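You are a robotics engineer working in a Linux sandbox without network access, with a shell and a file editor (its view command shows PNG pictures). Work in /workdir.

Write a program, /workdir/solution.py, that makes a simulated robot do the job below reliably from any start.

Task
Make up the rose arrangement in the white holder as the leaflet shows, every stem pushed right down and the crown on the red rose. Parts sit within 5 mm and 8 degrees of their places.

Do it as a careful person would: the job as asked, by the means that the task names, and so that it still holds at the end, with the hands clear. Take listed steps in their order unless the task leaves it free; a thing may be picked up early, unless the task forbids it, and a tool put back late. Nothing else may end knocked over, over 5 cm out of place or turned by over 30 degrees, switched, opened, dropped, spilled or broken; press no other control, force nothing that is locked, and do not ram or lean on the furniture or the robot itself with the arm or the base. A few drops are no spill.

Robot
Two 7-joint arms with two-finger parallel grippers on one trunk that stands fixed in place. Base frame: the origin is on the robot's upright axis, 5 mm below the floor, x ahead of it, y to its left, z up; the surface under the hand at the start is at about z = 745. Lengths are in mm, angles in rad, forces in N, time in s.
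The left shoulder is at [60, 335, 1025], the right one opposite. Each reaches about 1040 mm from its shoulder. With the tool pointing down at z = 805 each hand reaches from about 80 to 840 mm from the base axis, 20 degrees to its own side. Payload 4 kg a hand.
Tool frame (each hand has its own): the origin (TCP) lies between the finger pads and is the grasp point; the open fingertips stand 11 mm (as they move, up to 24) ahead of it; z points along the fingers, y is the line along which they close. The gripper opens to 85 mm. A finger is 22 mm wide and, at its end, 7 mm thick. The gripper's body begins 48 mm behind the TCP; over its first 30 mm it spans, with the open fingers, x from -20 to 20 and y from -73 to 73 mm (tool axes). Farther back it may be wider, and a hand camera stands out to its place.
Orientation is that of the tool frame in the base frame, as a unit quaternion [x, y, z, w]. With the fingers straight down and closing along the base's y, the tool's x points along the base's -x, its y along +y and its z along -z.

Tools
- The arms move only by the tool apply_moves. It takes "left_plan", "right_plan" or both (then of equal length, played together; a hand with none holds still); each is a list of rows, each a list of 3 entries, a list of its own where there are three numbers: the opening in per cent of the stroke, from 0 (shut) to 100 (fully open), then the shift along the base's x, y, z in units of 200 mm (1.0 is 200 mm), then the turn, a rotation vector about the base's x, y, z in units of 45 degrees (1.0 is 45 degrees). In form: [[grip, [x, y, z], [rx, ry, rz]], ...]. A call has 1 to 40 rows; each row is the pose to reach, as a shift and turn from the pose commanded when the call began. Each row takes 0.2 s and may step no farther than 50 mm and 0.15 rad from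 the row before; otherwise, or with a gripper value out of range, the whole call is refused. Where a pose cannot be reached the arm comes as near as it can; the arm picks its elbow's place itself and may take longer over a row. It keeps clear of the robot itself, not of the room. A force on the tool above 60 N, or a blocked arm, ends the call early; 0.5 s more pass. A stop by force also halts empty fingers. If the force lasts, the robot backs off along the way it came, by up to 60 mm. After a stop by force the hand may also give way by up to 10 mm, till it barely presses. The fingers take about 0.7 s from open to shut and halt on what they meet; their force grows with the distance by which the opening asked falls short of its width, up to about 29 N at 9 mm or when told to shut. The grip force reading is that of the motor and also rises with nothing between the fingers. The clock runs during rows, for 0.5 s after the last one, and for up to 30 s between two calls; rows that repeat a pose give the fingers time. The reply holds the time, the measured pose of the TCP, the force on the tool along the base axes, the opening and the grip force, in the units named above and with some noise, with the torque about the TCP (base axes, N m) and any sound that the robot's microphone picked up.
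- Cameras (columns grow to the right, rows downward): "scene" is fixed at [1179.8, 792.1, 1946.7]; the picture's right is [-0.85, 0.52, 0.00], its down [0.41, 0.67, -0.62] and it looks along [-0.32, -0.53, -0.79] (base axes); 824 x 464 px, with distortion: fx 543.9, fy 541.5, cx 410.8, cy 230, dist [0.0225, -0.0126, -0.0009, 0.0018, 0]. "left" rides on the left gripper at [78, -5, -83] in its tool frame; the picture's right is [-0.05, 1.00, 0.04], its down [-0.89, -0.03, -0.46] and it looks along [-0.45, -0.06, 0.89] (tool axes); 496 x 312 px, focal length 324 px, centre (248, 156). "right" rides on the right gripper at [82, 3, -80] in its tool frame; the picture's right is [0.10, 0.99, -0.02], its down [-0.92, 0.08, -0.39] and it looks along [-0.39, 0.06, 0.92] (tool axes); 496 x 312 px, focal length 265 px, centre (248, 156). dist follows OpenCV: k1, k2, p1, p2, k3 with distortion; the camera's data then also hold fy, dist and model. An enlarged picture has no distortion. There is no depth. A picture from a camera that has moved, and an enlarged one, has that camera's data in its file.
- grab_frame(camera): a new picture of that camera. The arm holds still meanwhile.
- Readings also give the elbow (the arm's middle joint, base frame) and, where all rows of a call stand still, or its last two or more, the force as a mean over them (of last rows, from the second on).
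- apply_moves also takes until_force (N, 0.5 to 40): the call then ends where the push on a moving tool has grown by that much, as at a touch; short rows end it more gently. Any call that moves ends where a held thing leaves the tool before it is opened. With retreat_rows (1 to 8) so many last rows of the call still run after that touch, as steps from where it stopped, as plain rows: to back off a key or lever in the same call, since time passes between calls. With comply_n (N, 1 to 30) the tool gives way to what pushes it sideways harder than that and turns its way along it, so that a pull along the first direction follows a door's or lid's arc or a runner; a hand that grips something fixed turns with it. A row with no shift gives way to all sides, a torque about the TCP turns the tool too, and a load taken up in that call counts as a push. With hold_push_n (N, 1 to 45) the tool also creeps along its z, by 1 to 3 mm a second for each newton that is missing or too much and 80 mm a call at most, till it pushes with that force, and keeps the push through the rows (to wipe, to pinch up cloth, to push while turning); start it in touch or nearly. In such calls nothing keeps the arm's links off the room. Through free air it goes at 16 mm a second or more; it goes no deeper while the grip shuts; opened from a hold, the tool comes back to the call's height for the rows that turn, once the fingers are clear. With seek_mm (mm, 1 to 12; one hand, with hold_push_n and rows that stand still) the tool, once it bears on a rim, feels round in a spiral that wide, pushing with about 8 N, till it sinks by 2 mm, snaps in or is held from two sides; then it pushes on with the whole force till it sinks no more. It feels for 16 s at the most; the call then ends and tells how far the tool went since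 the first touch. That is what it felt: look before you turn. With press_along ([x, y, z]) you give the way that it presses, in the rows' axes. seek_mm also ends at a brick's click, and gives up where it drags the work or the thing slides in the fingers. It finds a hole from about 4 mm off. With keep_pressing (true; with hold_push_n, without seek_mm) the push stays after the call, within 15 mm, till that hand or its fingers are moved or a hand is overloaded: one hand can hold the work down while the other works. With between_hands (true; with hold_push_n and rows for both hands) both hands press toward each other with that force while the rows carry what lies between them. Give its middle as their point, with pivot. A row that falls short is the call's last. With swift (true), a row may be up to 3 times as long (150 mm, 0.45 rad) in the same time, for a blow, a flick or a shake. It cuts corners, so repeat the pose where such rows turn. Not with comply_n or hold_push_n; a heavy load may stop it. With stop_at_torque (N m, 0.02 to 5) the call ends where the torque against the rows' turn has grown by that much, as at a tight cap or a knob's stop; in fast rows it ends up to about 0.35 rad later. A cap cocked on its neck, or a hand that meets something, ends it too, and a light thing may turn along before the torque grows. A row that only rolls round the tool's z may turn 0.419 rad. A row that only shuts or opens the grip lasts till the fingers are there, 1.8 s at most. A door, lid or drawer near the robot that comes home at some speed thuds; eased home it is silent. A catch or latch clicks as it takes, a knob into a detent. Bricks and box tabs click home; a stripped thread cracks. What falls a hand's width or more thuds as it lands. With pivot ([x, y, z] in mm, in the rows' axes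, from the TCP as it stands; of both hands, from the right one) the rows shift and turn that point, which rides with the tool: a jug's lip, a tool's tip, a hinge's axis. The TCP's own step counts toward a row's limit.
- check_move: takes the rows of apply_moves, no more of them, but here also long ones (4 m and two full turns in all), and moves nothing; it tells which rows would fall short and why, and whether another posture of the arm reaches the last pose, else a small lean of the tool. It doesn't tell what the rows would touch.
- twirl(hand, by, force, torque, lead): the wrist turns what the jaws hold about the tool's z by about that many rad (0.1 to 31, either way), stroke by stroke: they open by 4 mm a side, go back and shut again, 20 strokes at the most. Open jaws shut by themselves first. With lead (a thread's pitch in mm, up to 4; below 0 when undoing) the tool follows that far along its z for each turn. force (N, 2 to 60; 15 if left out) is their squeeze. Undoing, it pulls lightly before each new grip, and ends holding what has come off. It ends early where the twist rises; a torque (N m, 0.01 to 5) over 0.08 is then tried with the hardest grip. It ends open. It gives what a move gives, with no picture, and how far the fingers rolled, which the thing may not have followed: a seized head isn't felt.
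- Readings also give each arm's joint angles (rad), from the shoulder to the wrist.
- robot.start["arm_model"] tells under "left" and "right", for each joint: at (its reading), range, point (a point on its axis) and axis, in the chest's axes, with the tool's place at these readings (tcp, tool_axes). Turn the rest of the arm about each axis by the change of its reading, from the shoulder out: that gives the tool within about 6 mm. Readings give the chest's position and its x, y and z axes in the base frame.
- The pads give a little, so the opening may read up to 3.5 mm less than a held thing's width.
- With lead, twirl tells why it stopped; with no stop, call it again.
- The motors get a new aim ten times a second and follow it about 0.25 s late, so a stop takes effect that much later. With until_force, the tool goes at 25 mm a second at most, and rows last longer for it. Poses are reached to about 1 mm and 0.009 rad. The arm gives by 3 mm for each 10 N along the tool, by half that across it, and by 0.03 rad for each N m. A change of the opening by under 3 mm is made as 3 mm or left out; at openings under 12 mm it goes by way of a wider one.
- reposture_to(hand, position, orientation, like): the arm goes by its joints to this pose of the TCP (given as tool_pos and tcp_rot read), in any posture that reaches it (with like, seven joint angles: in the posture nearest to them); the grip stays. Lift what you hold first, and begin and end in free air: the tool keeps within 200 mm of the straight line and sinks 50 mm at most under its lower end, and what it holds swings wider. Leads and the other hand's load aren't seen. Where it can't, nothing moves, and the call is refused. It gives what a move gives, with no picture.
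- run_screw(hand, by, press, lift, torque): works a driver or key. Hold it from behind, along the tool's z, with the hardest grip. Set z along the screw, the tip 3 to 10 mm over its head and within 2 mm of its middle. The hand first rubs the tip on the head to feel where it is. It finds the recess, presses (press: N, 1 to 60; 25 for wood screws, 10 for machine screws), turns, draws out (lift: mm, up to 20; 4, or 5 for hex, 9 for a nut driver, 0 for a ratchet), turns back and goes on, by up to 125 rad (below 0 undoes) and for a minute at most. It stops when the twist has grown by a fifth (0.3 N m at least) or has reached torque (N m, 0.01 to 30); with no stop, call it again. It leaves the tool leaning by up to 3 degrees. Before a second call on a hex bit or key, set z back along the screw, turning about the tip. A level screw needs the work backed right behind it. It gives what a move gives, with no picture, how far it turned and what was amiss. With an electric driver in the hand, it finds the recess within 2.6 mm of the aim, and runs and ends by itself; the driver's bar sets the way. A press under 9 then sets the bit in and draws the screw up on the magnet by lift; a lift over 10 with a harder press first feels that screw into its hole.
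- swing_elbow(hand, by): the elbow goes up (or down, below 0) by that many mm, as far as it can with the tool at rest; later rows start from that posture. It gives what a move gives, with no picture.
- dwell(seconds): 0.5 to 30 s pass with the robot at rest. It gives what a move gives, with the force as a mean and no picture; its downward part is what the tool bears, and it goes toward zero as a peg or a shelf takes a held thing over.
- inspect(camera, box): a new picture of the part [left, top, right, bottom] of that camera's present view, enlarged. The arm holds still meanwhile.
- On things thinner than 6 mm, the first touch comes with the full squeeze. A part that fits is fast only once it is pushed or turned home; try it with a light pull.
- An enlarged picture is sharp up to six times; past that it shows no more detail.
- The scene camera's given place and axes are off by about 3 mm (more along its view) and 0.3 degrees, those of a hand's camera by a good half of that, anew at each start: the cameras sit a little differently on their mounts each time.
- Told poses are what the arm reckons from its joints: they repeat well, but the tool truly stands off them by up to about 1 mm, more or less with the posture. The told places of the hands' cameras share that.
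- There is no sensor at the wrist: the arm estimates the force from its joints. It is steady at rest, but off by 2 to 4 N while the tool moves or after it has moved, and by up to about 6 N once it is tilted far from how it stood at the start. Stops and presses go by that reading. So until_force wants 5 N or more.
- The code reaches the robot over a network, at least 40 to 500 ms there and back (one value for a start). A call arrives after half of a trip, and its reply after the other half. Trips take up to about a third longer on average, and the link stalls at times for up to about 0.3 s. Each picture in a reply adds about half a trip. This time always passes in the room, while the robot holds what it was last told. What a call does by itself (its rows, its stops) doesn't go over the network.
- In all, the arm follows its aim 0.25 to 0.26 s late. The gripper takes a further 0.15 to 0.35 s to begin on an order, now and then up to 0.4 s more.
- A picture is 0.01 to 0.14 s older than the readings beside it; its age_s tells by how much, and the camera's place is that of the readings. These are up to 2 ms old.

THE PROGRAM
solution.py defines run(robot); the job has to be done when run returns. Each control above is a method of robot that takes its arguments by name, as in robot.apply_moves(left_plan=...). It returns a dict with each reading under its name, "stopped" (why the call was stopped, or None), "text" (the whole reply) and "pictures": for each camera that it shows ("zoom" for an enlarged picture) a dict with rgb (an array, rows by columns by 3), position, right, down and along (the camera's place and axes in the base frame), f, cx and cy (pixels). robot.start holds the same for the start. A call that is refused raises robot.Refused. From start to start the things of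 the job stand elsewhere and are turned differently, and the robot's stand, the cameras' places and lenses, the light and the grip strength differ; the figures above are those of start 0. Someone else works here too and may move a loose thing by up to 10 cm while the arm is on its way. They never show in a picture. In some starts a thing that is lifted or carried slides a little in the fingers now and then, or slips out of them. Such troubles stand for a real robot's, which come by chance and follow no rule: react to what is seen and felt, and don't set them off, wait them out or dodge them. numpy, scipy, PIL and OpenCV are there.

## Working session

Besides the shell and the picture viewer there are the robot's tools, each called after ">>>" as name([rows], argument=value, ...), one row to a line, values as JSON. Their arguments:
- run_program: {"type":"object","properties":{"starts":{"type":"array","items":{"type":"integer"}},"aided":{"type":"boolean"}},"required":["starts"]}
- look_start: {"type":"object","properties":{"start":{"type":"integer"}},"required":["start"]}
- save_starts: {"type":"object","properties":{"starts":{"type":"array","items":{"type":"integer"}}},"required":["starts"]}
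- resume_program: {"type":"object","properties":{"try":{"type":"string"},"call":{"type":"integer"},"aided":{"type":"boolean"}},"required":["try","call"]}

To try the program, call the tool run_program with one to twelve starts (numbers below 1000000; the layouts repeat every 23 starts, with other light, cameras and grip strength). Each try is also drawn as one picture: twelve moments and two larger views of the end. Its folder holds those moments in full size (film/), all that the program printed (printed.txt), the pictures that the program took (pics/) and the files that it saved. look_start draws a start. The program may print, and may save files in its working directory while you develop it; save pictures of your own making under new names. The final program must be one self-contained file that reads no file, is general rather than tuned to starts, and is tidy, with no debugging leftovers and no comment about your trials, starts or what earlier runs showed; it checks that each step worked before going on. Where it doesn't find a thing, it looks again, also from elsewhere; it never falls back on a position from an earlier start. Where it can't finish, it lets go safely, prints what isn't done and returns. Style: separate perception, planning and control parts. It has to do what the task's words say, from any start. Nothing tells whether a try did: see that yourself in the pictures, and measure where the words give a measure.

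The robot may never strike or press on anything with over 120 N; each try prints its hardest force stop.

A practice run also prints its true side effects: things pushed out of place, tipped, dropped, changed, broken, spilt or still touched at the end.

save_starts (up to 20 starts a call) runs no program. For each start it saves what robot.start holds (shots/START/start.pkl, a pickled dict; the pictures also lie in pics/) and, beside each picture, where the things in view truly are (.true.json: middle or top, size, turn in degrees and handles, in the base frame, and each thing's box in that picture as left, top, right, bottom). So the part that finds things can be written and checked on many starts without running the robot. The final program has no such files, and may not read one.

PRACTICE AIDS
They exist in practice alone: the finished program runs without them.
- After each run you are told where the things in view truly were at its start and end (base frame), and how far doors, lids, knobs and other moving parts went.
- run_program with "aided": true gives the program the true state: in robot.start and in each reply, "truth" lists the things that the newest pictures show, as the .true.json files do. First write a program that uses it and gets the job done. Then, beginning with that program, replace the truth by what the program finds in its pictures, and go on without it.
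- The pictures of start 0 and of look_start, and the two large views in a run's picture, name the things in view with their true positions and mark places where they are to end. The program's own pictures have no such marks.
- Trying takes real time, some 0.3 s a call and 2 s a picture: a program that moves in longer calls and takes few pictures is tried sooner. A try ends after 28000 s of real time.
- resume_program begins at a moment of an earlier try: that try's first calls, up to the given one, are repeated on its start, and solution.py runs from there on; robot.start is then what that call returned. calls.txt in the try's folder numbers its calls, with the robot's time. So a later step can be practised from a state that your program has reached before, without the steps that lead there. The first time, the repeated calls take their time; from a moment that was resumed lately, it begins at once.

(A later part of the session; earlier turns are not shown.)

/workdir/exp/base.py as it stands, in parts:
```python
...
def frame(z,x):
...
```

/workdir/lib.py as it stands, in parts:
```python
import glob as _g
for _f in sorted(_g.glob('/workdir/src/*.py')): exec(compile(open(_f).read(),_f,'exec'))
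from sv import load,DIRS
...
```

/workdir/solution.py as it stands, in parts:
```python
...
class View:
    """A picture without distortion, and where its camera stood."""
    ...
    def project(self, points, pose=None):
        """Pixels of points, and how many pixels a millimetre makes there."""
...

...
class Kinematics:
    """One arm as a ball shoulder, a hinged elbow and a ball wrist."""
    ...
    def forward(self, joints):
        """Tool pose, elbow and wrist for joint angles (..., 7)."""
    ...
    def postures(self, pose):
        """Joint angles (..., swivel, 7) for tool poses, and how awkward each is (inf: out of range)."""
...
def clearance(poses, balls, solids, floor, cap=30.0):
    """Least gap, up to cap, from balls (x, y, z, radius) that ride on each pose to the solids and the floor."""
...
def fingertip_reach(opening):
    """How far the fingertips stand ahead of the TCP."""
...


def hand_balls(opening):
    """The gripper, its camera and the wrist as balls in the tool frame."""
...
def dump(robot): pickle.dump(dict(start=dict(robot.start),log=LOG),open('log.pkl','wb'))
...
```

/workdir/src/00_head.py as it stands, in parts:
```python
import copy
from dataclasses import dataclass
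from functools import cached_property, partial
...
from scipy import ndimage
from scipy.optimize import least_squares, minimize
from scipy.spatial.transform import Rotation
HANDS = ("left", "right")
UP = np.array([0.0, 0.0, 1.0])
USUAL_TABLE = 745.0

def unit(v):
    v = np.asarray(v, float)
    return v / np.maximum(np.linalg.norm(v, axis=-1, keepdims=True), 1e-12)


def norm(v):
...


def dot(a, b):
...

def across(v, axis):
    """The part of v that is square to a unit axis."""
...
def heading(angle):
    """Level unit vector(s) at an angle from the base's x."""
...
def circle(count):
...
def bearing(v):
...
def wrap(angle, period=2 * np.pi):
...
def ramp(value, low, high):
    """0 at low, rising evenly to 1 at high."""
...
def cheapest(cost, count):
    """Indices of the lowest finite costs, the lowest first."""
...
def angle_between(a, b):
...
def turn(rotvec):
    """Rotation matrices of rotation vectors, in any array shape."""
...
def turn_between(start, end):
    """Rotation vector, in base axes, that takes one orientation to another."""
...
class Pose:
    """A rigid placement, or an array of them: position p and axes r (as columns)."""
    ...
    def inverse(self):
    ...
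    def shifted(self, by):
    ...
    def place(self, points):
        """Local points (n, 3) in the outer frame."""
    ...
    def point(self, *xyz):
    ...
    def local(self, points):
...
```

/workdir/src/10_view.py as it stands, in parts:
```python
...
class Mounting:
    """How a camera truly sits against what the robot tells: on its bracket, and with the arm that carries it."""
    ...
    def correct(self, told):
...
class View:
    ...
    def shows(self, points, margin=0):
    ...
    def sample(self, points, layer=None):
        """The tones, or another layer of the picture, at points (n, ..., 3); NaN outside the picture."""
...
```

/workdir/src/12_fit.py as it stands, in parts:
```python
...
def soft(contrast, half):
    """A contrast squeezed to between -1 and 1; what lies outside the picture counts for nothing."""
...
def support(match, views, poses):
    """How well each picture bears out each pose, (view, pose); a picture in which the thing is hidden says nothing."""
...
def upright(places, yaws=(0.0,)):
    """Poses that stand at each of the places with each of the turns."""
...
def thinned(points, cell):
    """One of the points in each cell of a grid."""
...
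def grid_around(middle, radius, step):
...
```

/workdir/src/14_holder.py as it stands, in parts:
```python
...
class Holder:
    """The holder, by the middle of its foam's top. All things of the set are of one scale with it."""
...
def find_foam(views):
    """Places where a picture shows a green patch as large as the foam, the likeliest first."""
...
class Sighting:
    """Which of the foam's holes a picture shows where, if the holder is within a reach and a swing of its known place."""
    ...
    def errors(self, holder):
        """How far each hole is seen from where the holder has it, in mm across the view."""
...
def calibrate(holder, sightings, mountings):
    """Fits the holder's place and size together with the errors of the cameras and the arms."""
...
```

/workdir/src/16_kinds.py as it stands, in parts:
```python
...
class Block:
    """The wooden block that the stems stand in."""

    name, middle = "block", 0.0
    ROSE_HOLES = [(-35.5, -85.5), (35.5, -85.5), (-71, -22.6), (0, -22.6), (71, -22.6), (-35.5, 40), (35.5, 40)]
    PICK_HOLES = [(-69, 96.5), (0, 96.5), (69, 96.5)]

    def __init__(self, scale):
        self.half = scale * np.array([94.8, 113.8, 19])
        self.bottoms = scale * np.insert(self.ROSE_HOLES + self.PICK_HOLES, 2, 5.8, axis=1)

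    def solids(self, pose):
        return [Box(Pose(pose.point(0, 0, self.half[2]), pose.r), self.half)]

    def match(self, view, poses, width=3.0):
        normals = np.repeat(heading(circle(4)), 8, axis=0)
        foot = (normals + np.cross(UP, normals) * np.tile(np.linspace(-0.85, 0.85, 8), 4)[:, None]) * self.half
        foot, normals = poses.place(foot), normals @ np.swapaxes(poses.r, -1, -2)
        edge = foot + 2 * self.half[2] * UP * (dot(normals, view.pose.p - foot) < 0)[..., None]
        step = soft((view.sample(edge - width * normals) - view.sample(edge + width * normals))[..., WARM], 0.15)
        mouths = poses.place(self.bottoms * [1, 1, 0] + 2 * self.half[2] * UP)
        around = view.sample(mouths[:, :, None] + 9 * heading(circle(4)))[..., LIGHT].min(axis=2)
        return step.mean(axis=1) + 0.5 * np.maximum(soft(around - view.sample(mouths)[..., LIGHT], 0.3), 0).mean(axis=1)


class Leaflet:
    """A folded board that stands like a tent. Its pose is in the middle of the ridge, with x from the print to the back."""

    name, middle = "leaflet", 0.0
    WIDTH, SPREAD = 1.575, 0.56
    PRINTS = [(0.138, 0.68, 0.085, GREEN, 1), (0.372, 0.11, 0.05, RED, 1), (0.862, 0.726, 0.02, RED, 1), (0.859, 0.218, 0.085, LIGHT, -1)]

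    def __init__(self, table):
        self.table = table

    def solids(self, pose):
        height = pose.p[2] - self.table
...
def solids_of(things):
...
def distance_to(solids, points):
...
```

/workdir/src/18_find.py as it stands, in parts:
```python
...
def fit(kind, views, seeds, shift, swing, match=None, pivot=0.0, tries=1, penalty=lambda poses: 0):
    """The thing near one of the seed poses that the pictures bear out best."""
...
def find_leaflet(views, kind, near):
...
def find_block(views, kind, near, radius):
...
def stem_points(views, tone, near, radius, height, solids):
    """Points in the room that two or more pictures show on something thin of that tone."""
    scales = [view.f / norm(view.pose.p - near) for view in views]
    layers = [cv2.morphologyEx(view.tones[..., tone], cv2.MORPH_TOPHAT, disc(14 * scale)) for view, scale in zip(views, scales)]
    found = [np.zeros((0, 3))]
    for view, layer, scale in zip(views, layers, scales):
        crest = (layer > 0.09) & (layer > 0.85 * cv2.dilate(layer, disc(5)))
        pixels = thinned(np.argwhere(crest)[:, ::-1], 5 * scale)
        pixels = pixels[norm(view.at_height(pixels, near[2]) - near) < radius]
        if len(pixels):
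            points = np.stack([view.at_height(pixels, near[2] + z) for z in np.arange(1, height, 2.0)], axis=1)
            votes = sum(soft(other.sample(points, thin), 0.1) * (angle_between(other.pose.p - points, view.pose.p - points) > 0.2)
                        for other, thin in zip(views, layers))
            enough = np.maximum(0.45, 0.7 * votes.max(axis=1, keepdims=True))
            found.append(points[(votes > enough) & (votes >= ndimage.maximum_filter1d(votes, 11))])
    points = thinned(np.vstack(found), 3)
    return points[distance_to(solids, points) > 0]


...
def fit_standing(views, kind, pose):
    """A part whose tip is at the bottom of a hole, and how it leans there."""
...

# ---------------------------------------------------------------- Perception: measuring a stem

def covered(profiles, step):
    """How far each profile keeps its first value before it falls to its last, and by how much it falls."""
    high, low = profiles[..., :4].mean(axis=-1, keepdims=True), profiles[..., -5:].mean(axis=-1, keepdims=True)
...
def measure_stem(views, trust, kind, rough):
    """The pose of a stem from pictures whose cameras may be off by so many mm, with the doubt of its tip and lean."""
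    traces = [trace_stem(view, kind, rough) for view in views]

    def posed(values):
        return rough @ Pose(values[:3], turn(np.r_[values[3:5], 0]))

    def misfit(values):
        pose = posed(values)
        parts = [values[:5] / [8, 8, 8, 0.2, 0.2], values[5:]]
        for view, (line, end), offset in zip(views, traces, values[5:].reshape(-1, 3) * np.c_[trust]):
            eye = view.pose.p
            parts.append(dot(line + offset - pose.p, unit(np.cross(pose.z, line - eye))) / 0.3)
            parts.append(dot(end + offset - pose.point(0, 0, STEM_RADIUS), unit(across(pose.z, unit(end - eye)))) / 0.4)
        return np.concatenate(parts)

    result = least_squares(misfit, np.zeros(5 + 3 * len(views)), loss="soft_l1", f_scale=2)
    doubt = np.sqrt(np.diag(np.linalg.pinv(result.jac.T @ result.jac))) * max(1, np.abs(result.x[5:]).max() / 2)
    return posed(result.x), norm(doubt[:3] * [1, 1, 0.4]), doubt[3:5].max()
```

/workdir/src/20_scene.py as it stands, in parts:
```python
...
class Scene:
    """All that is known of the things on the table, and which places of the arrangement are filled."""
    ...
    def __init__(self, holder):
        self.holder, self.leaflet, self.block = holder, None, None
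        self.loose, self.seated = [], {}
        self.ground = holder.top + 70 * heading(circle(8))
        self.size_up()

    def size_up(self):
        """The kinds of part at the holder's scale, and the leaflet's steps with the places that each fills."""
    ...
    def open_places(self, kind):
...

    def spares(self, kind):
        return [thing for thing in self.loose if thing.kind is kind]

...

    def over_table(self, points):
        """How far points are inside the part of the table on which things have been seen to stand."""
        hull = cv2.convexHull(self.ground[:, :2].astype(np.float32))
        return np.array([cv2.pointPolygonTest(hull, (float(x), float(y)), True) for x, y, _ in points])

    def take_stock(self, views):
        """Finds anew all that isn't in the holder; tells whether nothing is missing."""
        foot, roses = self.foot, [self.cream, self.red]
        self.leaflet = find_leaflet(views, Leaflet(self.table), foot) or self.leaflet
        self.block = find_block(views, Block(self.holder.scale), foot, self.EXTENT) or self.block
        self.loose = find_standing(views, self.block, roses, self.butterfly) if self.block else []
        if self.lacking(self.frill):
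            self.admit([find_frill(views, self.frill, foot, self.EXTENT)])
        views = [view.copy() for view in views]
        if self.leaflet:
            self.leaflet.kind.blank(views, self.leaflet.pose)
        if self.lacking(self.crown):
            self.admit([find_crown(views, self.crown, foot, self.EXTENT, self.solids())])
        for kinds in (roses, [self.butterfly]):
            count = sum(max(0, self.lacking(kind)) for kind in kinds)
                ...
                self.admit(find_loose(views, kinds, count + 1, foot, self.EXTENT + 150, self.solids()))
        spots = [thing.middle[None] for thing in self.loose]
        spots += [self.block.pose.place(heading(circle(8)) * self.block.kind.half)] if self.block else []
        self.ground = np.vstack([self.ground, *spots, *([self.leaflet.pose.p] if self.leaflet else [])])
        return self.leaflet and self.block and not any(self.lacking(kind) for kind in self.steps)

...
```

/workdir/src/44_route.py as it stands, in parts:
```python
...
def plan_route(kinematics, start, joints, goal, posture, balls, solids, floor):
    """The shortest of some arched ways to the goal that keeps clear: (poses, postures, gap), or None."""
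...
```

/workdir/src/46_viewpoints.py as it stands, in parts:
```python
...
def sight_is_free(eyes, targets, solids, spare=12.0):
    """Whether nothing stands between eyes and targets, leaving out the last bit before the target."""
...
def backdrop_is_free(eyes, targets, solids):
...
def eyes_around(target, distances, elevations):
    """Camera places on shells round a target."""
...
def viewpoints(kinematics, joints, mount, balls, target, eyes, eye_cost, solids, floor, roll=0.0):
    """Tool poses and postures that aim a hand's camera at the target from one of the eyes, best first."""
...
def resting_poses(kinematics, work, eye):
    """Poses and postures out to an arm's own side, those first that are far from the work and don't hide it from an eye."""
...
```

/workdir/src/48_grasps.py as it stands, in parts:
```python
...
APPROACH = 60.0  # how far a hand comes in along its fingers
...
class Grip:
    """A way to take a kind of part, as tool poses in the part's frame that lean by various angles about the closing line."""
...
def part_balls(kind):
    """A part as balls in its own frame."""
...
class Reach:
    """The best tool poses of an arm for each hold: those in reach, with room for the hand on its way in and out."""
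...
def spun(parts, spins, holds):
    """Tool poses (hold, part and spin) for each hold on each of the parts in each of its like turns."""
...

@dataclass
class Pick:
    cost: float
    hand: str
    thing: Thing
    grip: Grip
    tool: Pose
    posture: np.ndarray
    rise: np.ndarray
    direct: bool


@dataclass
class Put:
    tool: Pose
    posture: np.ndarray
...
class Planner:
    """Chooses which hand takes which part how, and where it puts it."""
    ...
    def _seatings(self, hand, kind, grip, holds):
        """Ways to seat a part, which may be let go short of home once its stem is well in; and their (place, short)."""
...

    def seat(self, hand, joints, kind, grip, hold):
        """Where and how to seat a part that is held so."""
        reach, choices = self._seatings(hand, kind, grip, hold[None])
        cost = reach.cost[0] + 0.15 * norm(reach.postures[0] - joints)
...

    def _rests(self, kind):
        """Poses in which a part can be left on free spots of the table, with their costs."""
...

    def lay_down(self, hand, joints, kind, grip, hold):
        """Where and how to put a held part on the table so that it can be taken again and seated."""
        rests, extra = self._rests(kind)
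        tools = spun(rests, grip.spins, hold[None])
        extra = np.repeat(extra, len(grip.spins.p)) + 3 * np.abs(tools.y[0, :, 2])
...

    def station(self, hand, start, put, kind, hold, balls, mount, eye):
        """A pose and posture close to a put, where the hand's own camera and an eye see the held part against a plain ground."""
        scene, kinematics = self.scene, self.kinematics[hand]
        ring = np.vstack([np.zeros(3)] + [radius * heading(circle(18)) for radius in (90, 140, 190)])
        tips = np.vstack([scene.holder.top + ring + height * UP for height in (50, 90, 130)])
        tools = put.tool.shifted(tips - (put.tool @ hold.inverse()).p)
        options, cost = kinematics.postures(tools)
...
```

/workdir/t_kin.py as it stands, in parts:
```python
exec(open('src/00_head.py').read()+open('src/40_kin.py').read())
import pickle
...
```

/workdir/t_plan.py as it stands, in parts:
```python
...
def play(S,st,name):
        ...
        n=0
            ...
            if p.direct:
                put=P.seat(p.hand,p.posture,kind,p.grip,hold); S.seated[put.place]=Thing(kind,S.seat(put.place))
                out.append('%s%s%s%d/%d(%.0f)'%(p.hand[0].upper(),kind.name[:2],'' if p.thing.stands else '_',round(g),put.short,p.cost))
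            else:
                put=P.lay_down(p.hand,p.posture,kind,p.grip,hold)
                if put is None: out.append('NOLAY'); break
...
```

```bash
cd /workdir && cp -r src src_bak1 && python3 - <<'E'
import re
def sub(f,a,b,n=1):
    s=open(f).read(); assert a in s,(f,a); open(f,'w').write(s.replace(a,b) if n==0 else s.replace(a,b,n))
sub('src/00_head.py',"least_squares, minimize","least_squares")
sub('src/00_head.py','''def unit(v):''','''def other(hand):
    return HANDS[hand == HANDS[0]]


def unit(v):''')
sub('src/18_find.py','''            votes = sum(soft(other.sample(points, thin), 0.1) * (angle_between(other.pose.p - points, view.pose.p - points) > 0.2)
                        for other, thin in zip(views, layers))''','''            votes = sum(soft(second.sample(points, thin), 0.1) * (angle_between(second.pose.p - points, view.pose.p - points) > 0.2)
                        for second, thin in zip(views, layers))''')
sub('src/18_find.py','''

# ---------------------------------------------------------------- Perception: measuring a stem
''','''

def find_again(thing, views):
    """A part as new pictures show it together with the earlier ones, and how clearly the new ones do."""
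    kind, every = thing.kind, thing.views[-4:] + 2 * views
    if thing.stands:
        found = fit_standing(every, kind, thing.pose)
    elif kind.stem or thing.pose.z[2] < 0.999:
        found = fit(kind, every, thing.pose, 1.5, 0.04, pivot=kind.middle)
    else:
        found = fit(kind, every, thing.pose, [2, 2, 0], 0)
    return found, support(kind.head_match if thing.stands else kind.match, views, found.pose[None]).max()


# ---------------------------------------------------------------- Perception: measuring a part in the hand
''')
open('src/18_find.py','a').write('''

def find_held(views, trust, kind, pads, expected):
    """The pose of a part that may have swung and slid between the pads, and whether the pictures make it sure."""
    swings = turn(np.radians([(x, y, 0) for x in (-6, 0, 6) for y in range(-60, 61, 4)]))
    slides = np.array([(x, 0, z) for x in range(-8, 9, 4) for z in range(-4, 9, 4)])
    motions = Pose(np.repeat(slides, len(swings), axis=0), np.tile(swings, (len(slides), 1, 1)))
    pinched = expected.local(pads.p)

    def strayed(poses):
        swung = norm(turn_between(expected.r, poses.r))
        return pads.local(poses.point(*pinched)) ** 2 @ [0.001, 0.01, 0.001] + 0.3 * swung

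    rough = fit(kind, views, pads @ motions @ pads.inverse() @ expected, 1.5, 0.04, pivot=kind.middle, tries=2, penalty=strayed)
    if not kind.stem:
        return rough.pose, rough.second > 0.3
    pose = measure_stem(views, trust, kind, rough.pose)[0]
    pose, tip_doubt, lean_doubt = measure_stem(views, trust, kind, pose)
    return pose, tip_doubt < 1.8 and lean_doubt < 0.02
''')
sub('src/20_scene.py','''    def take_stock(self, views):
        """Finds anew all that isn't in the holder; tells whether nothing is missing."""
        foot, roses = self.foot, [self.cream, self.red]
        self.leaflet = find_leaflet(views, Leaflet(self.table), foot) or self.leaflet
        self.block = find_block(views, Block(self.holder.scale), foot, self.EXTENT) or self.block
''','''    def find_fixtures(self, views):
        self.leaflet = find_leaflet(views, Leaflet(self.table), self.foot) or self.leaflet
        self.block = find_block(views, Block(self.holder.scale), self.foot, self.EXTENT) or self.block
        if self.leaflet:
            self.ground = np.vstack([self.ground, self.leaflet.pose.p])
        if self.block:
            self.ground = np.vstack([self.ground, self.block.pose.place(heading(circle(8)) * self.block.kind.half)])

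    def take_stock(self, views):
        """Finds anew all that isn't in the holder; tells whether nothing is missing."""
        foot, roses = self.foot, [self.cream, self.red]
        self.find_fixtures(views)
''')
sub('src/20_scene.py','''        spots = [thing.middle[None] for thing in self.loose]
        spots += [self.block.pose.place(heading(circle(8)) * self.block.kind.half)] if self.block else []
        self.ground = np.vstack([self.ground, *spots, *([self.leaflet.pose.p] if self.leaflet else [])])
''','''        self.ground = np.vstack([self.ground] + [thing.middle for thing in self.loose])
''')
open('src/44_route.py','a').write('''

def open_air(kinematics, pose, joints, balls, solids, floor):
    """The nearest pose with room all round to which a hand can draw back in a straight line, and its posture."""
    ways = unit([UP, UP - pose.z, 0.1 * UP - pose.z, UP + 0.6 * unit(across(kinematics.shoulder - pose.p, UP))])
    lengths = np.arange(0, 241, 12)
    path = pose.shifted(ways[:, None] * lengths[:, None])
    options, cost = kinematics.postures(path)
    cost = np.where(np.abs(options - joints).max(axis=-1) < 1.5, cost + norm(options - joints) ** 2, np.inf)
    in_reach = np.logical_and.accumulate(np.isfinite(cost.min(axis=-1)) | (lengths < 30), axis=1)
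    gaps = clearance(path, balls, solids, -np.inf, 24)
    merit = gaps + clearance(path, balls, [], floor, 24) + 3 * np.minimum.accumulate(gaps, axis=1) - lengths / 25
    best = np.unravel_index(np.where(in_reach, merit, -np.inf).argmax(), merit.shape)
    return path[best], options[best][cost[best].argmin()] if best[1] and np.isfinite(cost[best].min()) else joints
''')
open('src/46_viewpoints.py','a').write('''

def next_view(scene, views, aimed, focus):
    """The spot of the table that most needs another look, eyes round it, and the cost of each of them."""
    solids = scene.holder.solids() + solids_of(thing for thing in scene.fixtures + scene.loose if not thing.kind.stem)
    spots = grid_around(scene.foot + 15 * UP, scene.EXTENT, 40)
    spots[distance_to(solids, spots) < 0] += 55 * UP
    spots = spots[distance_to(solids, spots) > 8]
    need = 0.03 + ramp(scene.over_table(spots), -190, -60) + (0 if focus is None else 4 * ramp(norm(across(spots - focus, UP)), 170, 70))
    sights = [np.zeros_like(spots)]
    for view in views:
        shown = view.shows(spots, 25) & (view.project(spots)[1] > 0.42)
        shown[shown] = sight_is_free(view.pose.p, spots[shown], solids)
        sights.append(shown[:, None] * unit(view.pose.p - spots))
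        need[shown] *= 0.55
    for target in aimed:
        need[norm(spots - target) < 150] *= 0.75
    near = norm(spots[:, None] - spots) < 170
    middle = np.argmax(near @ need)
    wanted = cheapest(-need * near[middle], 30)
    eyes = eyes_around(spots[middle], [400, 470], [48, 60, 72])
    alike = np.max([dot(unit(eyes[:, None] - spots[wanted]), sight[wanted]) for sight in sights], axis=0)
    gains = sight_is_free(eyes[:, None], spots[wanted], solids) * (0.3 + ramp(alike, 1, 0.8))
    return spots[middle], eyes, norm(across(eyes - spots[middle], UP)) / 300 - 4 * gains @ need[wanted] / need[wanted].sum()
''')
sub('src/16_kinds.py','name, middle = "block", 0.0','name, middle, stem = "block", 0.0, 0')
sub('src/16_kinds.py','name, middle = "leaflet", 0.0','name, middle, stem = "leaflet", 0.0, 0')
f='src/48_grasps.py'
sub(f,'''@dataclass
class Put:''','''@dataclass
class Load:
    """A part in a hand; hold is the tool's pose in the part's frame."""

    kind: object
    grip: Grip
    hold: Pose

    def balls(self):
        balls = part_balls(self.kind)
        return np.column_stack([self.hold.local(balls[:, :3]), balls[:, 3]])


@dataclass
class Put:''')
sub(f,'''    def seat(self, hand, joints, kind, grip, hold):
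        """Where and how to seat a part that is held so."""
        reach, choices = self._seatings(hand, kind, grip, hold[None])''','''    def seat(self, hand, joints, load):
        """Where and how to seat a held part."""
        reach, choices = self._seatings(hand, load.kind, load.grip, load.hold[None])''')
sub(f,'''    def _rests(self, kind):''','''    def press(self, hand, joints, top):
        """How to bring the shut fingertips down on the top of a part."""
        grip = Grip(top, [0, 1, 0], -UP, 0, 0, 0, range(-30, 31, 10), 0, 12)
        tools = upright(top[None], circle(12))[None] @ grip.holds.shifted(-top)[:, None]
        reach = Reach(self.kinematics[hand], tools, 0, 50 * UP, self.scene.solids(), self.scene.table, grip.costs[:, None])
        cost = reach.cost + 0.3 * norm(reach.postures - joints)
        best = np.unravel_index(cost.argmin(), cost.shape)
        return Put(tools[best], reach.postures[best]) if np.isfinite(cost[best]) else None

    def _rests(self, kind):''')
sub(f,'''    def lay_down(self, hand, joints, kind, grip, hold):
        """Where and how to put a held part on the table so that it can be taken again and seated."""
''','''    def lay_down(self, hand, joints, load):
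        """Where and how to put a held part on the table so that it can be taken again and seated."""
        kind, grip = load.kind, load.grip
''')
sub(f,"tools = spun(rests, grip.spins, hold[None])","tools = spun(rests, grip.spins, load.hold[None])")
sub(f,"def station(self, hand, start, put, kind, hold, balls, mount, eye):","def station(self, hand, start, put, load, balls, mount, eye):")
sub(f,"scene, kinematics = self.scene, self.kinematics[hand]","scene, kinematics, kind = self.scene, self.kinematics[hand], load.kind")
sub(f,"(put.tool @ hold.inverse()).p","(put.tool @ load.hold.inverse()).p")
sub('t_plan.py','P.seat(p.hand,p.posture,kind,p.grip,hold)','P.seat(p.hand,p.posture,Load(kind,p.grip,hold))')
sub('t_plan.py','P.lay_down(p.hand,p.posture,kind,p.grip,hold)','P.lay_down(p.hand,p.posture,Load(kind,p.grip,hold))')
E
cat > src/60_arm.py <<'E'


# ---------------------------------------------------------------- Control: the arms and the cameras

class Trouble(Exception):
    """A step didn't go as planned."""


class NoWay(Trouble):
    """An arm can't get to a pose; nothing has been touched."""


class Arm:
    """Moves one arm and keeps its latest readings."""

    ROW_TURN = 0.14

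    def __init__(self, robot, hand, readings):
        self.robot, self.hand, self.readings = robot, hand, readings
        chest = Pose(readings["chest position"], np.array(readings["chest axes"]).T)
        self.kinematics, self.mounting = Kinematics(readings["arm_model"][hand], chest), Mounting()
        self.opening, self.load = min(self.width, 85.0), None

    def _read(self, name):
        return np.array(self.readings[f"{self.hand}_{name}"], float)

    pose = property(lambda self: Pose(self._read("tool_pos") + self.mounting.drift, Rotation.from_quat(self._read("tcp_rot")).as_matrix()))
    joints = property(lambda self: self._read("joint angles"))
    width = property(lambda self: float(self._read("width")))
    balls = property(lambda self: np.vstack([hand_balls(self.width)] + ([self.load.balls()] if self.load else [])))
    part = property(lambda self: self.pose @ self.load.hold.inverse())

    def _note(self, reply):
        """Takes in a reply; gives why the call was stopped, if it was."""
        self.readings.update({key: value for key, value in reply.items() if key != "pictures"})
        if self.load and self.width < 0.8:
            name, self.load = self.load.kind.name, None
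            raise Trouble(f"the {name} has slipped out of the {self.hand} hand")
        return reply["stopped"]

    def _rows(self, poses, step):
        """Rows that lead through the poses in steps that the robot takes."""
        start = last = self.pose
        rows = []
        for pose in poses:
            twist = turn_between(last.r, pose.r)
            count = max(1, int(np.ceil(max(norm(pose.p - last.p) / step, norm(twist) / self.ROW_TURN))))
            for t in np.arange(1, count + 1) / count:
                shift = last.p + t * (pose.p - last.p) - start.p
                swing = turn_between(start.r, turn(t * twist) @ last.r)
                if rows and swing @ rows[-1][2] < -5:
                    swing = swing - 2 * np.pi * unit(swing)
                rows.append([self.opening / 0.85, (shift / 200).tolist(), (swing / (np.pi / 4)).tolist()])
            last = pose
        return {f"{self.hand}_plan": rows}

    def _in_reach(self, rows):
        return "fall short" not in self.robot.check_move(**rows)["text"]

    def _is_at(self, goal):
        return norm(self.pose.p - goal.p) < 6 and norm(turn_between(self.pose.r, goal.r)) < 0.05

    def grip(self, opening):
        self.opening = float(np.clip(opening, 0, 85))
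        self.load = None if opening else self.load
        self._note(self.robot.apply_moves(**self._rows([self.pose] * 3, 1)))

    def push(self, goal, step, force):
        """Goes straight towards a pose till it meets that force; gives how far from it it has ended."""
        rows = self._rows([goal], max(step, norm(goal.p - self.pose.p) / 39))
        if not self._in_reach(rows):
            raise NoWay(f"a pose is out of the {self.hand} arm's reach")
        if self._note(self.robot.apply_moves(**rows, until_force=force)) and self.load:
            self.grip(0)
        return norm(goal.p - self.pose.p)

    def line(self, goal, step=20.0):
        """Goes straight through free air, as near to a pose as the arm can."""
        distance = norm(goal.p - self.pose.p)
        if distance > 0.3 or norm(turn_between(self.pose.r, goal.r)) > 0.006:
            self._unhindered(self._note(self.robot.apply_moves(**self._rows([goal], max(step, distance / 39)))))

    def _unhindered(self, stopped):
        if stopped:
            if self.load:
                self.grip(0)
            raise Trouble(f"the {self.hand} arm was stopped on its way: {stopped}")

    def _reposture(self, goal, posture, solids, floor):
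        sweep = self.kinematics.forward(np.linspace(self.joints, posture, 15))[0]
        if clearance(sweep, self.balls, solids, floor - 30).min() < 8:
            raise NoWay(f"the {self.hand} arm has no room to change its posture")
        try:
            self._unhindered(self._note(self.robot.reposture_to(
                hand=self.hand, position=(goal.p - self.mounting.drift).tolist(),
                orientation=Rotation.from_matrix(goal.r).as_quat().tolist(), like=posture.tolist())))
        except self.robot.Refused as refusal:
            raise NoWay(f"the {self.hand} arm can't change its posture: {refusal}") from None

    def _follow(self, path, postures, solids, floor):
        """Follows a planned route: by rows where the robot finds them in reach, else by its joints."""
        strides = np.maximum(norm(np.diff(path.p, axis=0)) / 45, norm(turn_between(path.r[:-1], path.r[1:])) / self.ROW_TURN)
        rows_before = np.concatenate([[0], np.cumsum(np.maximum(1, np.ceil(strides)))])
        done = 0
        while done < len(strides):
            end = max(done + 1, np.searchsorted(rows_before, rows_before[done] + 37) - 1)
            rows = self._rows([path[k] for k in range(done + 1, end + 1)], 45)
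            if self._in_reach(rows):
                self._unhindered(self._note(self.robot.apply_moves(**rows)))
            else:
                end = min(done + 8, len(strides))
                self._reposture(path[end], postures[end], solids, floor)
            if not self._is_at(path[end]):
                raise NoWay(f"the {self.hand} arm fell short on its way")
            done = end

    def travel(self, goal, posture, solids, floor):
        """Draws back into the open, goes round the solids and comes in to a pose, in about the given posture."""
        self.line(open_air(self.kinematics, self.pose, self.joints, self.balls, solids, floor)[0])
        over, posture = open_air(self.kinematics, goal, posture, self.balls, solids, floor)
        route = plan_route(self.kinematics, self.pose, self.joints, over, posture, self.balls, solids, floor)
        if route is None or route[2] < 8:
            raise NoWay(f"there is no clear way for the {self.hand} arm")
        self._follow(*route[:2], solids, floor)
        if norm(np.subtract(*self.kinematics.forward([self.joints, posture])[1])) > 90:
            with suppress(NoWay):
                self._reposture(over, posture, solids, floor)
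        if norm(goal.p - over.p) > 1 and self.push(goal, 5, 10) > 4:
            raise Trouble(f"the {self.hand} hand met something on its way")
E
cat > src/62_cameras.py <<'E'


class Cameras:
    """Takes pictures."""

    def __init__(self, robot, arms):
        self.robot, self.arms = robot, arms
        self.mountings = {hand: arms[hand].mounting for hand in HANDS} | {"scene": Mounting()}
        given = robot.start["pictures"]
        self.first = {name: self._view(given[name], name) if name in given else self.whole(name) for name in self.mountings}
        self.mounts = {hand: arms[hand].pose.inverse() @ self.first[hand].told for hand in HANDS}
        self.eye = self.first["scene"].told.p

    def _view(self, picture, camera):
        return View(picture, self.mountings[camera])

    def whole(self, camera):
        return self._view(self.robot.grab_frame(camera=camera)["pictures"][camera], camera)

    def close_up(self, camera, points, margin):
        """An enlarged picture that takes in the points and a margin (mm) round them."""
        lens = self.first[camera]
        told = self.arms[camera].pose @ self.mounts[camera] if camera in HANDS else lens.told
        pixels, scale = lens.project(np.atleast_2d(points), lens.mounting.correct(told))
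        low = np.clip((pixels - margin * scale[:, None]).min(axis=0), 0, lens.size - 40)
        high = np.clip((pixels + margin * scale[:, None]).max(axis=0), low + 40, lens.size)
        if np.max((high - low) / lens.size) > 0.9:
            return self.whole(camera)
        box = [int(value) for value in (*low, *high)]
        return self._view(self.robot.inspect(camera=camera, box=box)["pictures"]["zoom"], camera)
E
cat > src/64_lookout.py <<'E'


# ---------------------------------------------------------------- Control: getting about and looking

class Lookout:
    """Takes the hands from place to place, and keeps the scene up to date with their cameras."""

    def __init__(self, robot):
        readings = dict(robot.start)
        self.arms = {hand: Arm(robot, hand, readings) for hand in HANDS}
        self.cameras = Cameras(robot, self.arms)
        self.scene, self.parked = None, set()

    def _room(self, hand):
        """What an arm has to keep clear of. It stays high till the leaflet, the tallest thing, has been found."""
        beside = self.arms[other(hand)]
        solids = beside.kinematics.solids(beside.joints, 25)
        if self.scene and self.scene.leaflet:
            return solids + self.scene.solids(), self.scene.table + (50 if self.scene.surveyed else 140)
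        return solids, USUAL_TABLE + 305

    def travel(self, hand, goal, posture):
        self.parked.discard(hand)
        self.arms[hand].travel(goal, posture, *self._room(hand))

    def _travel_to_any(self, hand, goals):
        for goal, posture in goals:
            with suppress(NoWay):
                self.travel(hand, goal, posture)
                return True
        return False

    def park(self, hand):
        work = self.scene.ground if self.scene else np.array([[600, 0, USUAL_TABLE]])
        if hand not in self.parked and self._travel_to_any(hand, resting_poses(self.arms[hand].kinematics, work, self.cameras.eye)):
            self.parked.add(hand)

    def aim(self, hand, target, eyes, cost, roll=0.0):
        """Points a hand's camera at the target from the cheapest eye that it can get to; tells whether it could."""
        arm = self.arms[hand]
        return self._travel_to_any(hand, viewpoints(
            arm.kinematics, arm.joints, self.cameras.mounts[hand], arm.balls, target, eyes, cost, *self._room(hand), roll))

    def nearer(self, point):
        """The hand that gets to a point more easily."""
        return min(HANDS, key=lambda hand: norm(point - self.arms[hand].kinematics.shoulder) + 150 * (hand in self.parked))

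    def find_holder(self):
        """Finds the holder, learns the cameras' errors on it, and takes stock of the table."""
        views = list(self.cameras.first.values())
        for arm in self.arms.values():
            arm.grip(14)
        for angle in (0, 0.5, -0.5, 1, -1):
            for top in find_foam(views)[:2]:
                self.scene = Scene(Holder(top))
                overviews = self._calibrate()
                if overviews:
                    return self.survey(views=overviews)
            self.scene, target = None, 650 * heading(angle) + USUAL_TABLE * UP
            hand, eyes = self.nearer(target), eyes_around(target, [560], [60, 75])
            self.park(other(hand))
            self.aim(hand, target, eyes, norm(eyes) / 100)
            views = [self.cameras.whole(hand), self.cameras.whole("scene")]
        raise Trouble("the holder wasn't found")

    def _calibrate(self):
        """Looks at the foam's holes with all cameras. Gives the wide pictures, or nothing if the pictures disagree."""
        scene, holder, sightings, overviews = self.scene, self.scene.holder, [], []

        def sight(camera, margin):
            sighting = Sighting(self.cameras.close_up(camera, holder.top, margin), holder, 45, 0.1 if sightings else np.pi / 3)
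            if len(sighting.numbers) >= 6:
                sightings.append(sighting)
                holder.top, holder.yaw = sighting.top, sighting.yaw

        def hover(hand, offset, roll):
            eyes = eyes_around(holder.top, norm(offset) * np.array([1, 1.15, 1.3]), [45, 55, 65, 75, 85])
            return self.aim(hand, holder.top, eyes, norm(eyes - holder.top - offset) / 100, roll)

        first = other(self.nearer(holder.top))
        for hand in (first, other(first)):
            self.park(other(hand))
            side = bearing(self.arms[hand].kinematics.shoulder - holder.top)
            for sign in (-1, 1):
                if hover(hand, 130 * heading(side + sign) + 370 * UP, 1.2 * sign):
                    overviews.append(self.cameras.whole(hand))
                    sight(hand, 100)
            if sightings and not scene.leaflet:
                calibrate(holder, sightings, self.cameras.mountings)
                scene.find_fixtures(overviews + list(self.cameras.first.values()))
            for sign in (1, -1):
                if scene.leaflet and hover(hand, 20 * heading(side) + 190 * UP, 1.2 * sign):
                    sight(hand, 78)
        self.park(other(first))
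        sight("scene", 100)
        if len(sightings) < 3:
            return []
        calibrate(holder, sightings, self.cameras.mountings)
        scene.size_up()
        return overviews if all(norm(sighting.errors(holder).mean(axis=0)) < 2 for sighting in sightings) else []

    def survey(self, focus=None, views=(), rounds=3):
        """Looks over the table, most of all round the focus, till all parts are found or the rounds are over."""
        scene, aimed = self.scene, []
        views = [*views, self.cameras.close_up("scene", scene.holder.top, 480)]
        for round_number in range(rounds):
            while len(aimed) < 3 * (round_number + 1) or len(views) < 7 > len(aimed):
                target, eyes, cost = next_view(scene, views, aimed, focus)
                aimed.append(target)
                hand = self.nearer(target)
                self.park(other(hand))
                if self.aim(hand, target, eyes, cost):
                    views.append(self.cameras.whole(hand))
            if scene.take_stock(views):
                return

    def view_holder(self, hand, elevation=75):
        """Pictures of the holder by the scene camera and, from above, by a hand's."""
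        top = self.scene.holder.top + 30 * UP
        eyes = eyes_around(top, [270, 340, 420], [50, 62, 75, 85])
        ways = unit(eyes - top)
        cost = np.abs(np.degrees(np.arcsin(ways[:, 2])) - elevation) / 15 + norm(eyes - top) / 150 + 2 * ways @ unit(self.cameras.eye - top)
        cameras = [hand, "scene"] if self.aim(hand, top, eyes, cost) else ["scene"]
        return [self.cameras.close_up(camera, top, 135) for camera in cameras]

    def track_holder(self, hand):
        """Makes sure where the holder stands; gives the pictures that show it."""
        for elevation in (75, 85, 55):
            views = self.view_holder(hand, elevation)
            if self.scene.track_holder(views):
                return views
            self.scene.track_holder([self.cameras.whole(hand), self.cameras.close_up("scene", self.scene.holder.top, 240)])
        raise Trouble("the holder isn't where it was")
E
cat > src/66_florist.py <<'E'


# ---------------------------------------------------------------- Control: the job

class Florist:
    """Fills the places of the arrangement in the leaflet's order."""

    PATIENCE = 25  # setbacks after which it gives up

    def __init__(self, lookout):
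        self.lookout, self.scene, self.arms, self.cameras = lookout, lookout.scene, lookout.arms, lookout.cameras
        self.planner = Planner(self.scene, {hand: arm.kinematics for hand, arm in self.arms.items()})
        self.arm = self.arms[lookout.nearer(self.scene.foot)]

    def arrange(self):
        """Works till all is seated. After a setback it frees its hand and takes stock anew."""
        for setbacks in range(self.PATIENCE):
            try:
                if setbacks:
                    self._recover()
                while self.scene.next_kind():
                    self._transfer(self.scene.next_kind())
                return
            except Trouble as trouble:
                print(f"Setback: {trouble}.")

    def _recover(self):
        if self.arm.load:
            self._lay_down()
        focus = self.arm.pose.p
        self.lookout.track_holder(self.arm.hand)
        self.lookout.survey(focus)

    def _transfer(self, kind):
        """Takes a part of that kind and seats it, or lays it where it can be taken better."""
        if not self.scene.spares(kind):
            raise Trouble(f"no {kind.name} is to be seen")
        pick = self.planner.pick(self.scene.spares(kind), {hand: 0.7 * (hand != self.arm.hand) for hand in HANDS})
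        if pick is None:
            raise Trouble(f"there is no way to take a {kind.name}")
        self.arm = self.arms[pick.hand]
        if self._take(pick) and not (pick.direct and self._seat()):
            self._recover()

    @contextmanager
    def _trying(self, tool):
        """Marks a tool pose as one to shun if the work at it goes wrong; goes on if it was only out of reach."""
        try:
            yield
        except Trouble as trouble:
            self.planner.failed[self.arm.hand].append(tool)
            if not isinstance(trouble, NoWay) or len(self.planner.failed[self.arm.hand]) % 6 == 0:
                raise

    def _take(self, pick):
        """Takes and lifts a part; tells whether it did, or whether the grasp has to be planned anew."""
        arm, thing, kind = self.arm, pick.thing, pick.thing.kind
        with self._trying(pick.tool):
            self.lookout.park(other(arm.hand))
            arm.grip(pick.grip.opening)
            self.lookout.travel(arm.hand, pick.tool.shifted(-APPROACH * pick.tool.z), pick.posture)
            pinch = thing.pose.local(pick.tool.point(0, 0, 10))
            thing.pose = self._confirm(thing).pose
            shift = thing.pose.point(*pinch) - pick.tool.point(0, 0, 10)
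            if norm(shift) > 5:
                raise NoWay(f"the {kind.name} lies a little elsewhere")
            tool = pick.tool.shifted(across(shift, UP))
            arm.line(tool.shifted(-0.7 * APPROACH * tool.z))
            if arm.push(tool, 4, 8) < 4:
                arm.grip(0)
            if arm.opening or not 0.3 * pick.grip.width < arm.width < pick.grip.width + 4:
                arm.grip(pick.grip.opening)
                arm.line(tool.shifted(-APPROACH * tool.z))
                raise Trouble(f"the grasp on the {kind.name} failed")
            self.scene.loose.remove(thing)
            arm.load = Load(kind, pick.grip, thing.pose.inverse() @ arm.pose)
            arm.line(arm.pose.shifted(pick.rise), 8)
        return arm.load is not None

    def _confirm(self, thing):
        """Looks once more at a part, just before it is taken."""
        views = []
        for camera in (self.arm.hand, "scene"):
            views.append(self._close_up(camera, thing.kind, thing.pose))
            found, clarity = find_again(thing, views)
            if clarity > 0.3:
                return found
        raise Trouble(f"the {thing.kind.name} isn't seen where it was")

    def _close_up(self, camera, kind, pose):
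        return self.cameras.close_up(camera, pose.place([(0, 0, 0), (0, 0, kind.middle)]), kind.radius + 25)

    def _measure(self, put):
        """Finds how the part sits in the hand, with the other hand's camera if two pictures leave a doubt."""
        arm, load, helper = self.arm, self.arm.load, other(self.arm.hand)
        mount = self.cameras.mounts[arm.hand]
        self.lookout.travel(arm.hand, *self.planner.station(arm.hand, arm.pose, put, load, arm.balls, mount, self.cameras.eye))
        pads = arm.pose.shifted((fingertip_reach(arm.width) - 10) * arm.pose.z)
        views = [self._close_up(camera, load.kind, arm.part) for camera in (arm.hand, "scene")]
        pose, sure = find_held(views, [0.35, 0.9], load.kind, pads, arm.part)
        if not sure:
            target = pose.point(0, 0, 0.3 * load.kind.length)
            blockers = self.scene.solids() + arm.kinematics.solids(arm.joints, 5)[:-2]
            if self.lookout.aim(helper, target, *side_views(target, views[0].pose.p, load.kind, blockers)):
                views.append(self._close_up(helper, load.kind, arm.part))
                pose = find_held(views, [0.35, 0.9, 0.5], load.kind, pads, arm.part)[0]
            self.lookout.park(helper)
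        load.hold = pose.inverse() @ arm.pose

    def _seat(self):
        """Puts the held part into a place of the arrangement; tells whether it could."""
        arm, kind = self.arm, self.arm.load.kind
        for _ in range(4):
            put = self.planner.seat(arm.hand, arm.joints, arm.load)
            if put is None:
                break
            with self._trying(put.tool):
                self._measure(put)
                put = self.planner.seat(arm.hand, arm.joints, arm.load)
                if put and self._insert(put):
                    self._check(kind, put.place)
                    return True
        return False

    def _insert(self, put):
        """Lowers the part into its place and lets go; tells whether it went in."""
        arm, scene, load = self.arm, self.scene, self.arm.load
        depth = scene.depth(put.place)
        tool_in_seat = scene.seat(put.place).inverse() @ put.tool.shifted(-put.short * UP)
        hover = put.tool.shifted((depth + 18 - put.short) * UP)
        self.lookout.travel(arm.hand, hover, put.posture)
        views = [self.cameras.whole(arm.hand), self.cameras.close_up("scene", scene.holder.top, 150)]
        if not scene.track_holder(views):
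            raise Trouble("the holder isn't seen where it was")
        home = scene.seat(put.place) @ tool_in_seat
        if norm(across(home.p - hover.p, UP)) > 6:
            return False
        arm.line(home.shifted((depth + 8) * UP), 5)
        arm.line(home.shifted((depth + 6) * UP), 5)
        arm.push(home.shifted((put.short or -3) * UP), 2, 7)
        left = arm.pose.p[2] - home.p[2]
        if left > 0.65 * depth:
            arm.line(hover, 8)
            return False
        arm.grip(load.grip.release)
        arm.line(arm.pose.shifted(-APPROACH * arm.pose.z), 10)
        if left > 3 and load.kind.stem:
            self._press(scene.seat(put.place).point(0, 0, load.kind.length))
        return True

    def _press(self, top):
        """Pushes a stem right down with the shut fingertips."""
        arm = self.arm
        put = self.planner.press(arm.hand, arm.joints, top)
        if put:
            arm.grip(0)
            self.lookout.travel(arm.hand, put.tool.shifted(45 * UP), put.posture)
            arm.push(put.tool.shifted(-3 * UP), 2, 7)
            arm.line(put.tool.shifted(45 * UP))

    def _check(self, kind, place):
        """Looks whether a part sits in its place."""
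        views = self.lookout.track_holder(self.arm.hand)
        if not self.scene.check_place(views, kind, place):
            raise Trouble(f"the {kind.name} isn't seen in its place")


def run(robot):
    lookout = Lookout(robot)
    try:
        lookout.find_holder()
        Florist(lookout).arrange()
        for hand in HANDS:
            lookout.park(hand)
    except Trouble as trouble:
        print(f"Stopped: {trouble}.")
    scene = lookout.scene
    missing = [f"{len(scene.open_places(kind))} x {kind.name}" for kind in scene.steps if scene.open_places(kind)] if scene else ["all"]
    print(f"Not done: {', '.join(missing)}." if missing else "The arrangement is complete.")
E
python3 - <<'E'
def sub(f,a,b,n=1):
    s=open(f).read(); assert a in s,(f,a); open(f,'w').write(s.replace(a,b) if n==0 else s.replace(a,b,n))
import os; os.chdir('/workdir')
sub('src/00_head.py','from dataclasses','from contextlib import contextmanager, suppress\nfrom dataclasses')
f='src/20_scene.py'
sub(f,"self.loose, self.seated = [], {}","self.loose, self.seated, self.surveyed = [], {}, False")
sub(f,"        self.ground = np.vstack([self.ground] + [thing.middle for thing in self.loose])\n","        self.ground, self.surveyed = thinned(np.vstack([self.ground] + [thing.middle for thing in self.loose]), 10), True\n")
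sub(f,'''    def spares(self, kind):''','''    def next_kind(self):
        return next((kind for kind in self.steps if self.open_places(kind)), None)

    def spares(self, kind):''')
sub(f,'''    def over_table(self, points):''','''    def depth(self, place):
        """How far a part goes down from where it first meets its place."""
        return {"frill": Holder.HEIGHT - Holder.DISH, "crown": 14}.get(place, Holder.DEPTH) * self.holder.scale

    def over_table(self, points):''')
open(f,'a').write('''
    def check_place(self, views, kind, place):
        """Books a part as seated if the pictures show it in its place."""
        seat = self.seat(place)
        thing = fit_standing(views, kind, seat) if kind.stem else fit(kind, views, seat, 1.5, 0.02)
        if thing.best > 0.3:
            self.seated[place] = thing
        return place in self.seated
''')
E
cat > sub.py <<'E'
def sub(f,a,b,n=1):
    import glob
    if not f.endswith('.py'): f=glob.glob('/workdir/src/'+f+'*')[0]
    s=open(f).read(); assert a in s,(f,a); open(f,'w').write(s.replace(a,b) if n==0 else s.replace(a,b,n))
E
cat > exp/rec.py <<'E'

# ======== development logging only
import pickle, time, sys, traceback
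np.set_printoptions(precision=1,suppress=True,linewidth=200)
LOG=[]; EV=[]; T0=time.time(); G={}
def say(*a): print('[%4d|%4d|c%d|p%d]'%(time.time()-T0,G.get('time',0),G.get('calls',0),len(LOG)),*a,flush=True)
def _record(self,picture,camera,_old=Cameras._view):
    rd=self.arms['left'].readings; f=sys._getframe(); names=[]
    while f: names.append(f.f_code.co_name); f=f.f_back
    names=[n for n in names if n not in ('_record','whole','close_up','_close_up','<listcomp>','<dictcomp>','w')]
    LOG.append(dict(pic={k:v for k,v in picture.items() if k!='rgb'},png=cv2.imencode('.jpg',np.ascontiguousarray(picture['rgb']),[cv2.IMWRITE_JPEG_QUALITY,100,cv2.IMWRITE_JPEG_SAMPLING_FACTOR,cv2.IMWRITE_JPEG_SAMPLING_FACTOR_444])[1],camera=camera,tag=names[0],
       truth=G.get('truth'),rd={k:v for k,v in rd.items() if k.startswith(('left_','right_','time'))}))
    v=_old(self,picture,camera); v.index=len(LOG)-1; G['mountings']=self.mountings; return v
Cameras._view=_record
class _P(pickle.Pickler):
    def persistent_id(self,o):
        if isinstance(o,View): return ('view',o.index)
        if isinstance(o,type) and o.__name__ in globals() and globals()[o.__name__] is o and o.__module__==Pose.__module__: return ('class',o.__name__)
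def snap(o):
    import io; b=io.BytesIO(); _P(b).dump(o); return b.getvalue()
def event(name,*a): EV.append((name,len(LOG),G.get('calls',0),snap(a)))
def vs_truth(kind,pose):
    c=pose.point(0,0,kind.length/2); C=[t for t in G.get('truth') or [] if kind.name.split()[0] in t['name']]
    if not C: return ''
    t=min(C,key=lambda t:norm(t['centre']-c))
    return 'ERR %s tilt %.1f/%d'%(c-t['centre'],np.degrees(angle_between(pose.z,UP)),t['tilt'])+(' yaw %.0f'%np.degrees(wrap(bearing(pose.x)-np.radians(t['yaw']),np.pi)) if kind.name=='butterfly' else '')
def hook(owner,name,after=None,before=None):
    old=owner[name] if isinstance(owner,dict) else getattr(owner,name)
    def w(*a,**k):
        if before: before(*a,**k)
        r=old(*a,**k)
        if after: after(r,*a,**k)
        return r
    if isinstance(owner,dict): owner[name]=w
    else: setattr(owner,name,w)
def lean(h): return np.degrees(np.arctan2(-h.r[2,0],-h.r[2,2]))
def tdesc(t): return '%s%s(%d,%d,%d t%d|%d/%d)'%(t.kind.name[:3],'^' if t.stands else '',*t.middle,np.degrees(angle_between(t.pose.z,UP)),t.best*100,t.second*100)
for _n in ('take_stock','track_holder','check_place','review'):
    if hasattr(Scene,_n): hook(Scene,_n,before=lambda *a,_n=_n,**k:event(_n,*a))
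for _n in ('find_held','find_again'): hook(globals(),_n,before=lambda *a,_n=_n:event(_n,*a))
for _n in ('pick','seat','lay_down'): hook(Planner,_n,before=lambda *a,_n=_n,**k:event(_n,*a))
hook(Scene,'take_stock',lambda r,s,v:say('stock',bool(r),len(v),' '.join(tdesc(t) for t in s.fixtures[:2]+s.loose)))
hook(Scene,'track_holder',lambda r,s,v:say('  holder',r,s.holder.top,'%.1f'%np.degrees(s.holder.yaw),*[(t['centre'][:2],t['yaw']) for t in G.get('truth') or [] if 'holder' in t['name']]))
if hasattr(Scene,'check_place'): hook(Scene,'check_place',lambda r,s,v,k,p:say('CHECK',k.name,p,r,*((tdesc(s.seated[p]),vs_truth(k,s.seated[p].pose),'| seat',vs_truth(k,s.seat(p))) if r else (vs_truth(k,s.seat(p)),))))
hook(globals(),'find_again',lambda r,t,v:say('  again',tdesc(r[0]),'%.2f'%r[1],'moved',r[0].middle-t.middle,vs_truth(t.kind,r[0].pose)))
hook(globals(),'measure_stem',lambda r,*a:G.update(doubt='%.1f/%.1f'%(r[1],np.degrees(r[2]))))
hook(globals(),'find_held',lambda r,v,tr,k,p,e:say('  held',len(v),r[1],G.pop('doubt',''),'tip moved',p.local(r[0].p)-p.local(e.p),'swung %.1f'%np.degrees(angle_between(r[0].z,e.z)),vs_truth(k,r[0])))
hook(globals(),'calibrate',lambda r,h,s,m:say('calib',len(s),h.top,'%.1f %.3f'%(np.degrees(h.yaw),h.scale),'max %.2f'%max(norm(x.errors(h).mean(axis=0)) for x in s)))
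hook(Planner,'pick',lambda r,*a,**k:say('PICK',r and '%s %s cost %.1f lean %d w%d direct %s'%(r.hand,tdesc(r.thing),r.cost,lean(r.thing.pose.inverse()@r.tool),r.grip.opening,r.direct)))
hook(Planner,'seat',lambda r,*a:say('  seat',r and (r.place,r.short)))
hook(Planner,'lay_down',lambda r,*a:say('  LAY',r and r.tool.p))
hook(Arm,'push',lambda r,a,g,s,f:(r>1.5 or s<4) and say('  push left %.1f'%r,'F',a._read('ft_force'),'w',a.width))
hook(Arm,'grip',lambda r,a,o:o==0 and say('  shut',a.width))
hook(Trouble,'__init__',lambda r,t,*a:say('  !',type(t).__name__,*a))
class _Robot:
    def __init__(s,r): s.r=r; s.start=r.start; s.Refused=r.Refused; G['truth']=r.start.get('truth')
    def __getattr__(s,n):
        def call(**k):
            G['calls']=G.get('calls',0)+1; r=getattr(s.r,n)(**k); G.update({x:r[x] for x in ('time','truth') if x in r})
            snd=[(x,r[x]) for x in r if 'sound' in x or 'heard' in x]
            if n=='reposture_to': say('  reposture')
            if snd or r['stopped'] and 'until_force' not in k: say('  STOP',r['stopped'],snd)
            elif r['stopped'] and r['stopped'][:25] not in G.setdefault('seen',set()): G['seen'].add(r['stopped'][:25]); say('  stop',r['stopped'])
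            return r
        return call
def run(robot,_run=run):
    try: _run(_Robot(robot))
    except Exception: traceback.print_exc(file=sys.stdout)
    finally:
        say('END'); pickle.dump(dict(start={k:v for k,v in robot.start.items() if k!='pictures'},log=LOG,events=EV,mountings=snap(G.get('mountings'))),open('log.pkl','wb'))
E
cat > mk.sh <<'E'
#!/bin/bash
cd /workdir; if [ "$1" = final ]; then cat src/*.py > solution.py; else cat src/*.py exp/rec.py $1 > solution.py; fi; python3 -c "import solution" && wc -l solution.py
E
chmod +x mk.sh; ./mk.sh; python3 --version; df -h /workdir | tail -1; du -sh runs; python3 -m pyflakes solution.py 2>&1 | head
```

```text
2048 solution.py
Python 3.13.15
/dev/vda        252G  1.8G   80G   3% /
287M	runs
python3.13: No module named pyflakes
```

```bash
cd /workdir && python3 - <<'E'
from sub import sub
sub('46','''def resting_poses(''','''def side_views(target, eye, blockers, backdrop):
    """Eyes round a target and their costs, low where they see it well and at a right angle to another eye."""
    eyes = eyes_around(target, [290, 370, 460], [20, 35, 50])
    cost = 3 * np.abs(unit(eyes - target) @ unit(eye - target)) + norm(eyes - target) / 200
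    return eyes, cost + 8 * ~sight_is_free(eyes, target, blockers) + 2 * ~backdrop_is_free(eyes, target, backdrop)


def resting_poses(''')
sub('66','''            blockers = self.scene.solids() + arm.kinematics.solids(arm.joints, 5)[:-2]
            if self.lookout.aim(helper, target, *side_views(target, views[0].pose.p, load.kind, blockers)):''','''            blockers = self.scene.solids() + [solid for solid in arm.kinematics.solids(arm.joints, 5) if solid.distance(target) > 10]
            if self.lookout.aim(helper, target, *side_views(target, views[0].pose.p, blockers, self.scene.solids())):''')
E
./mk.sh
```

```text
2055 solution.py
```

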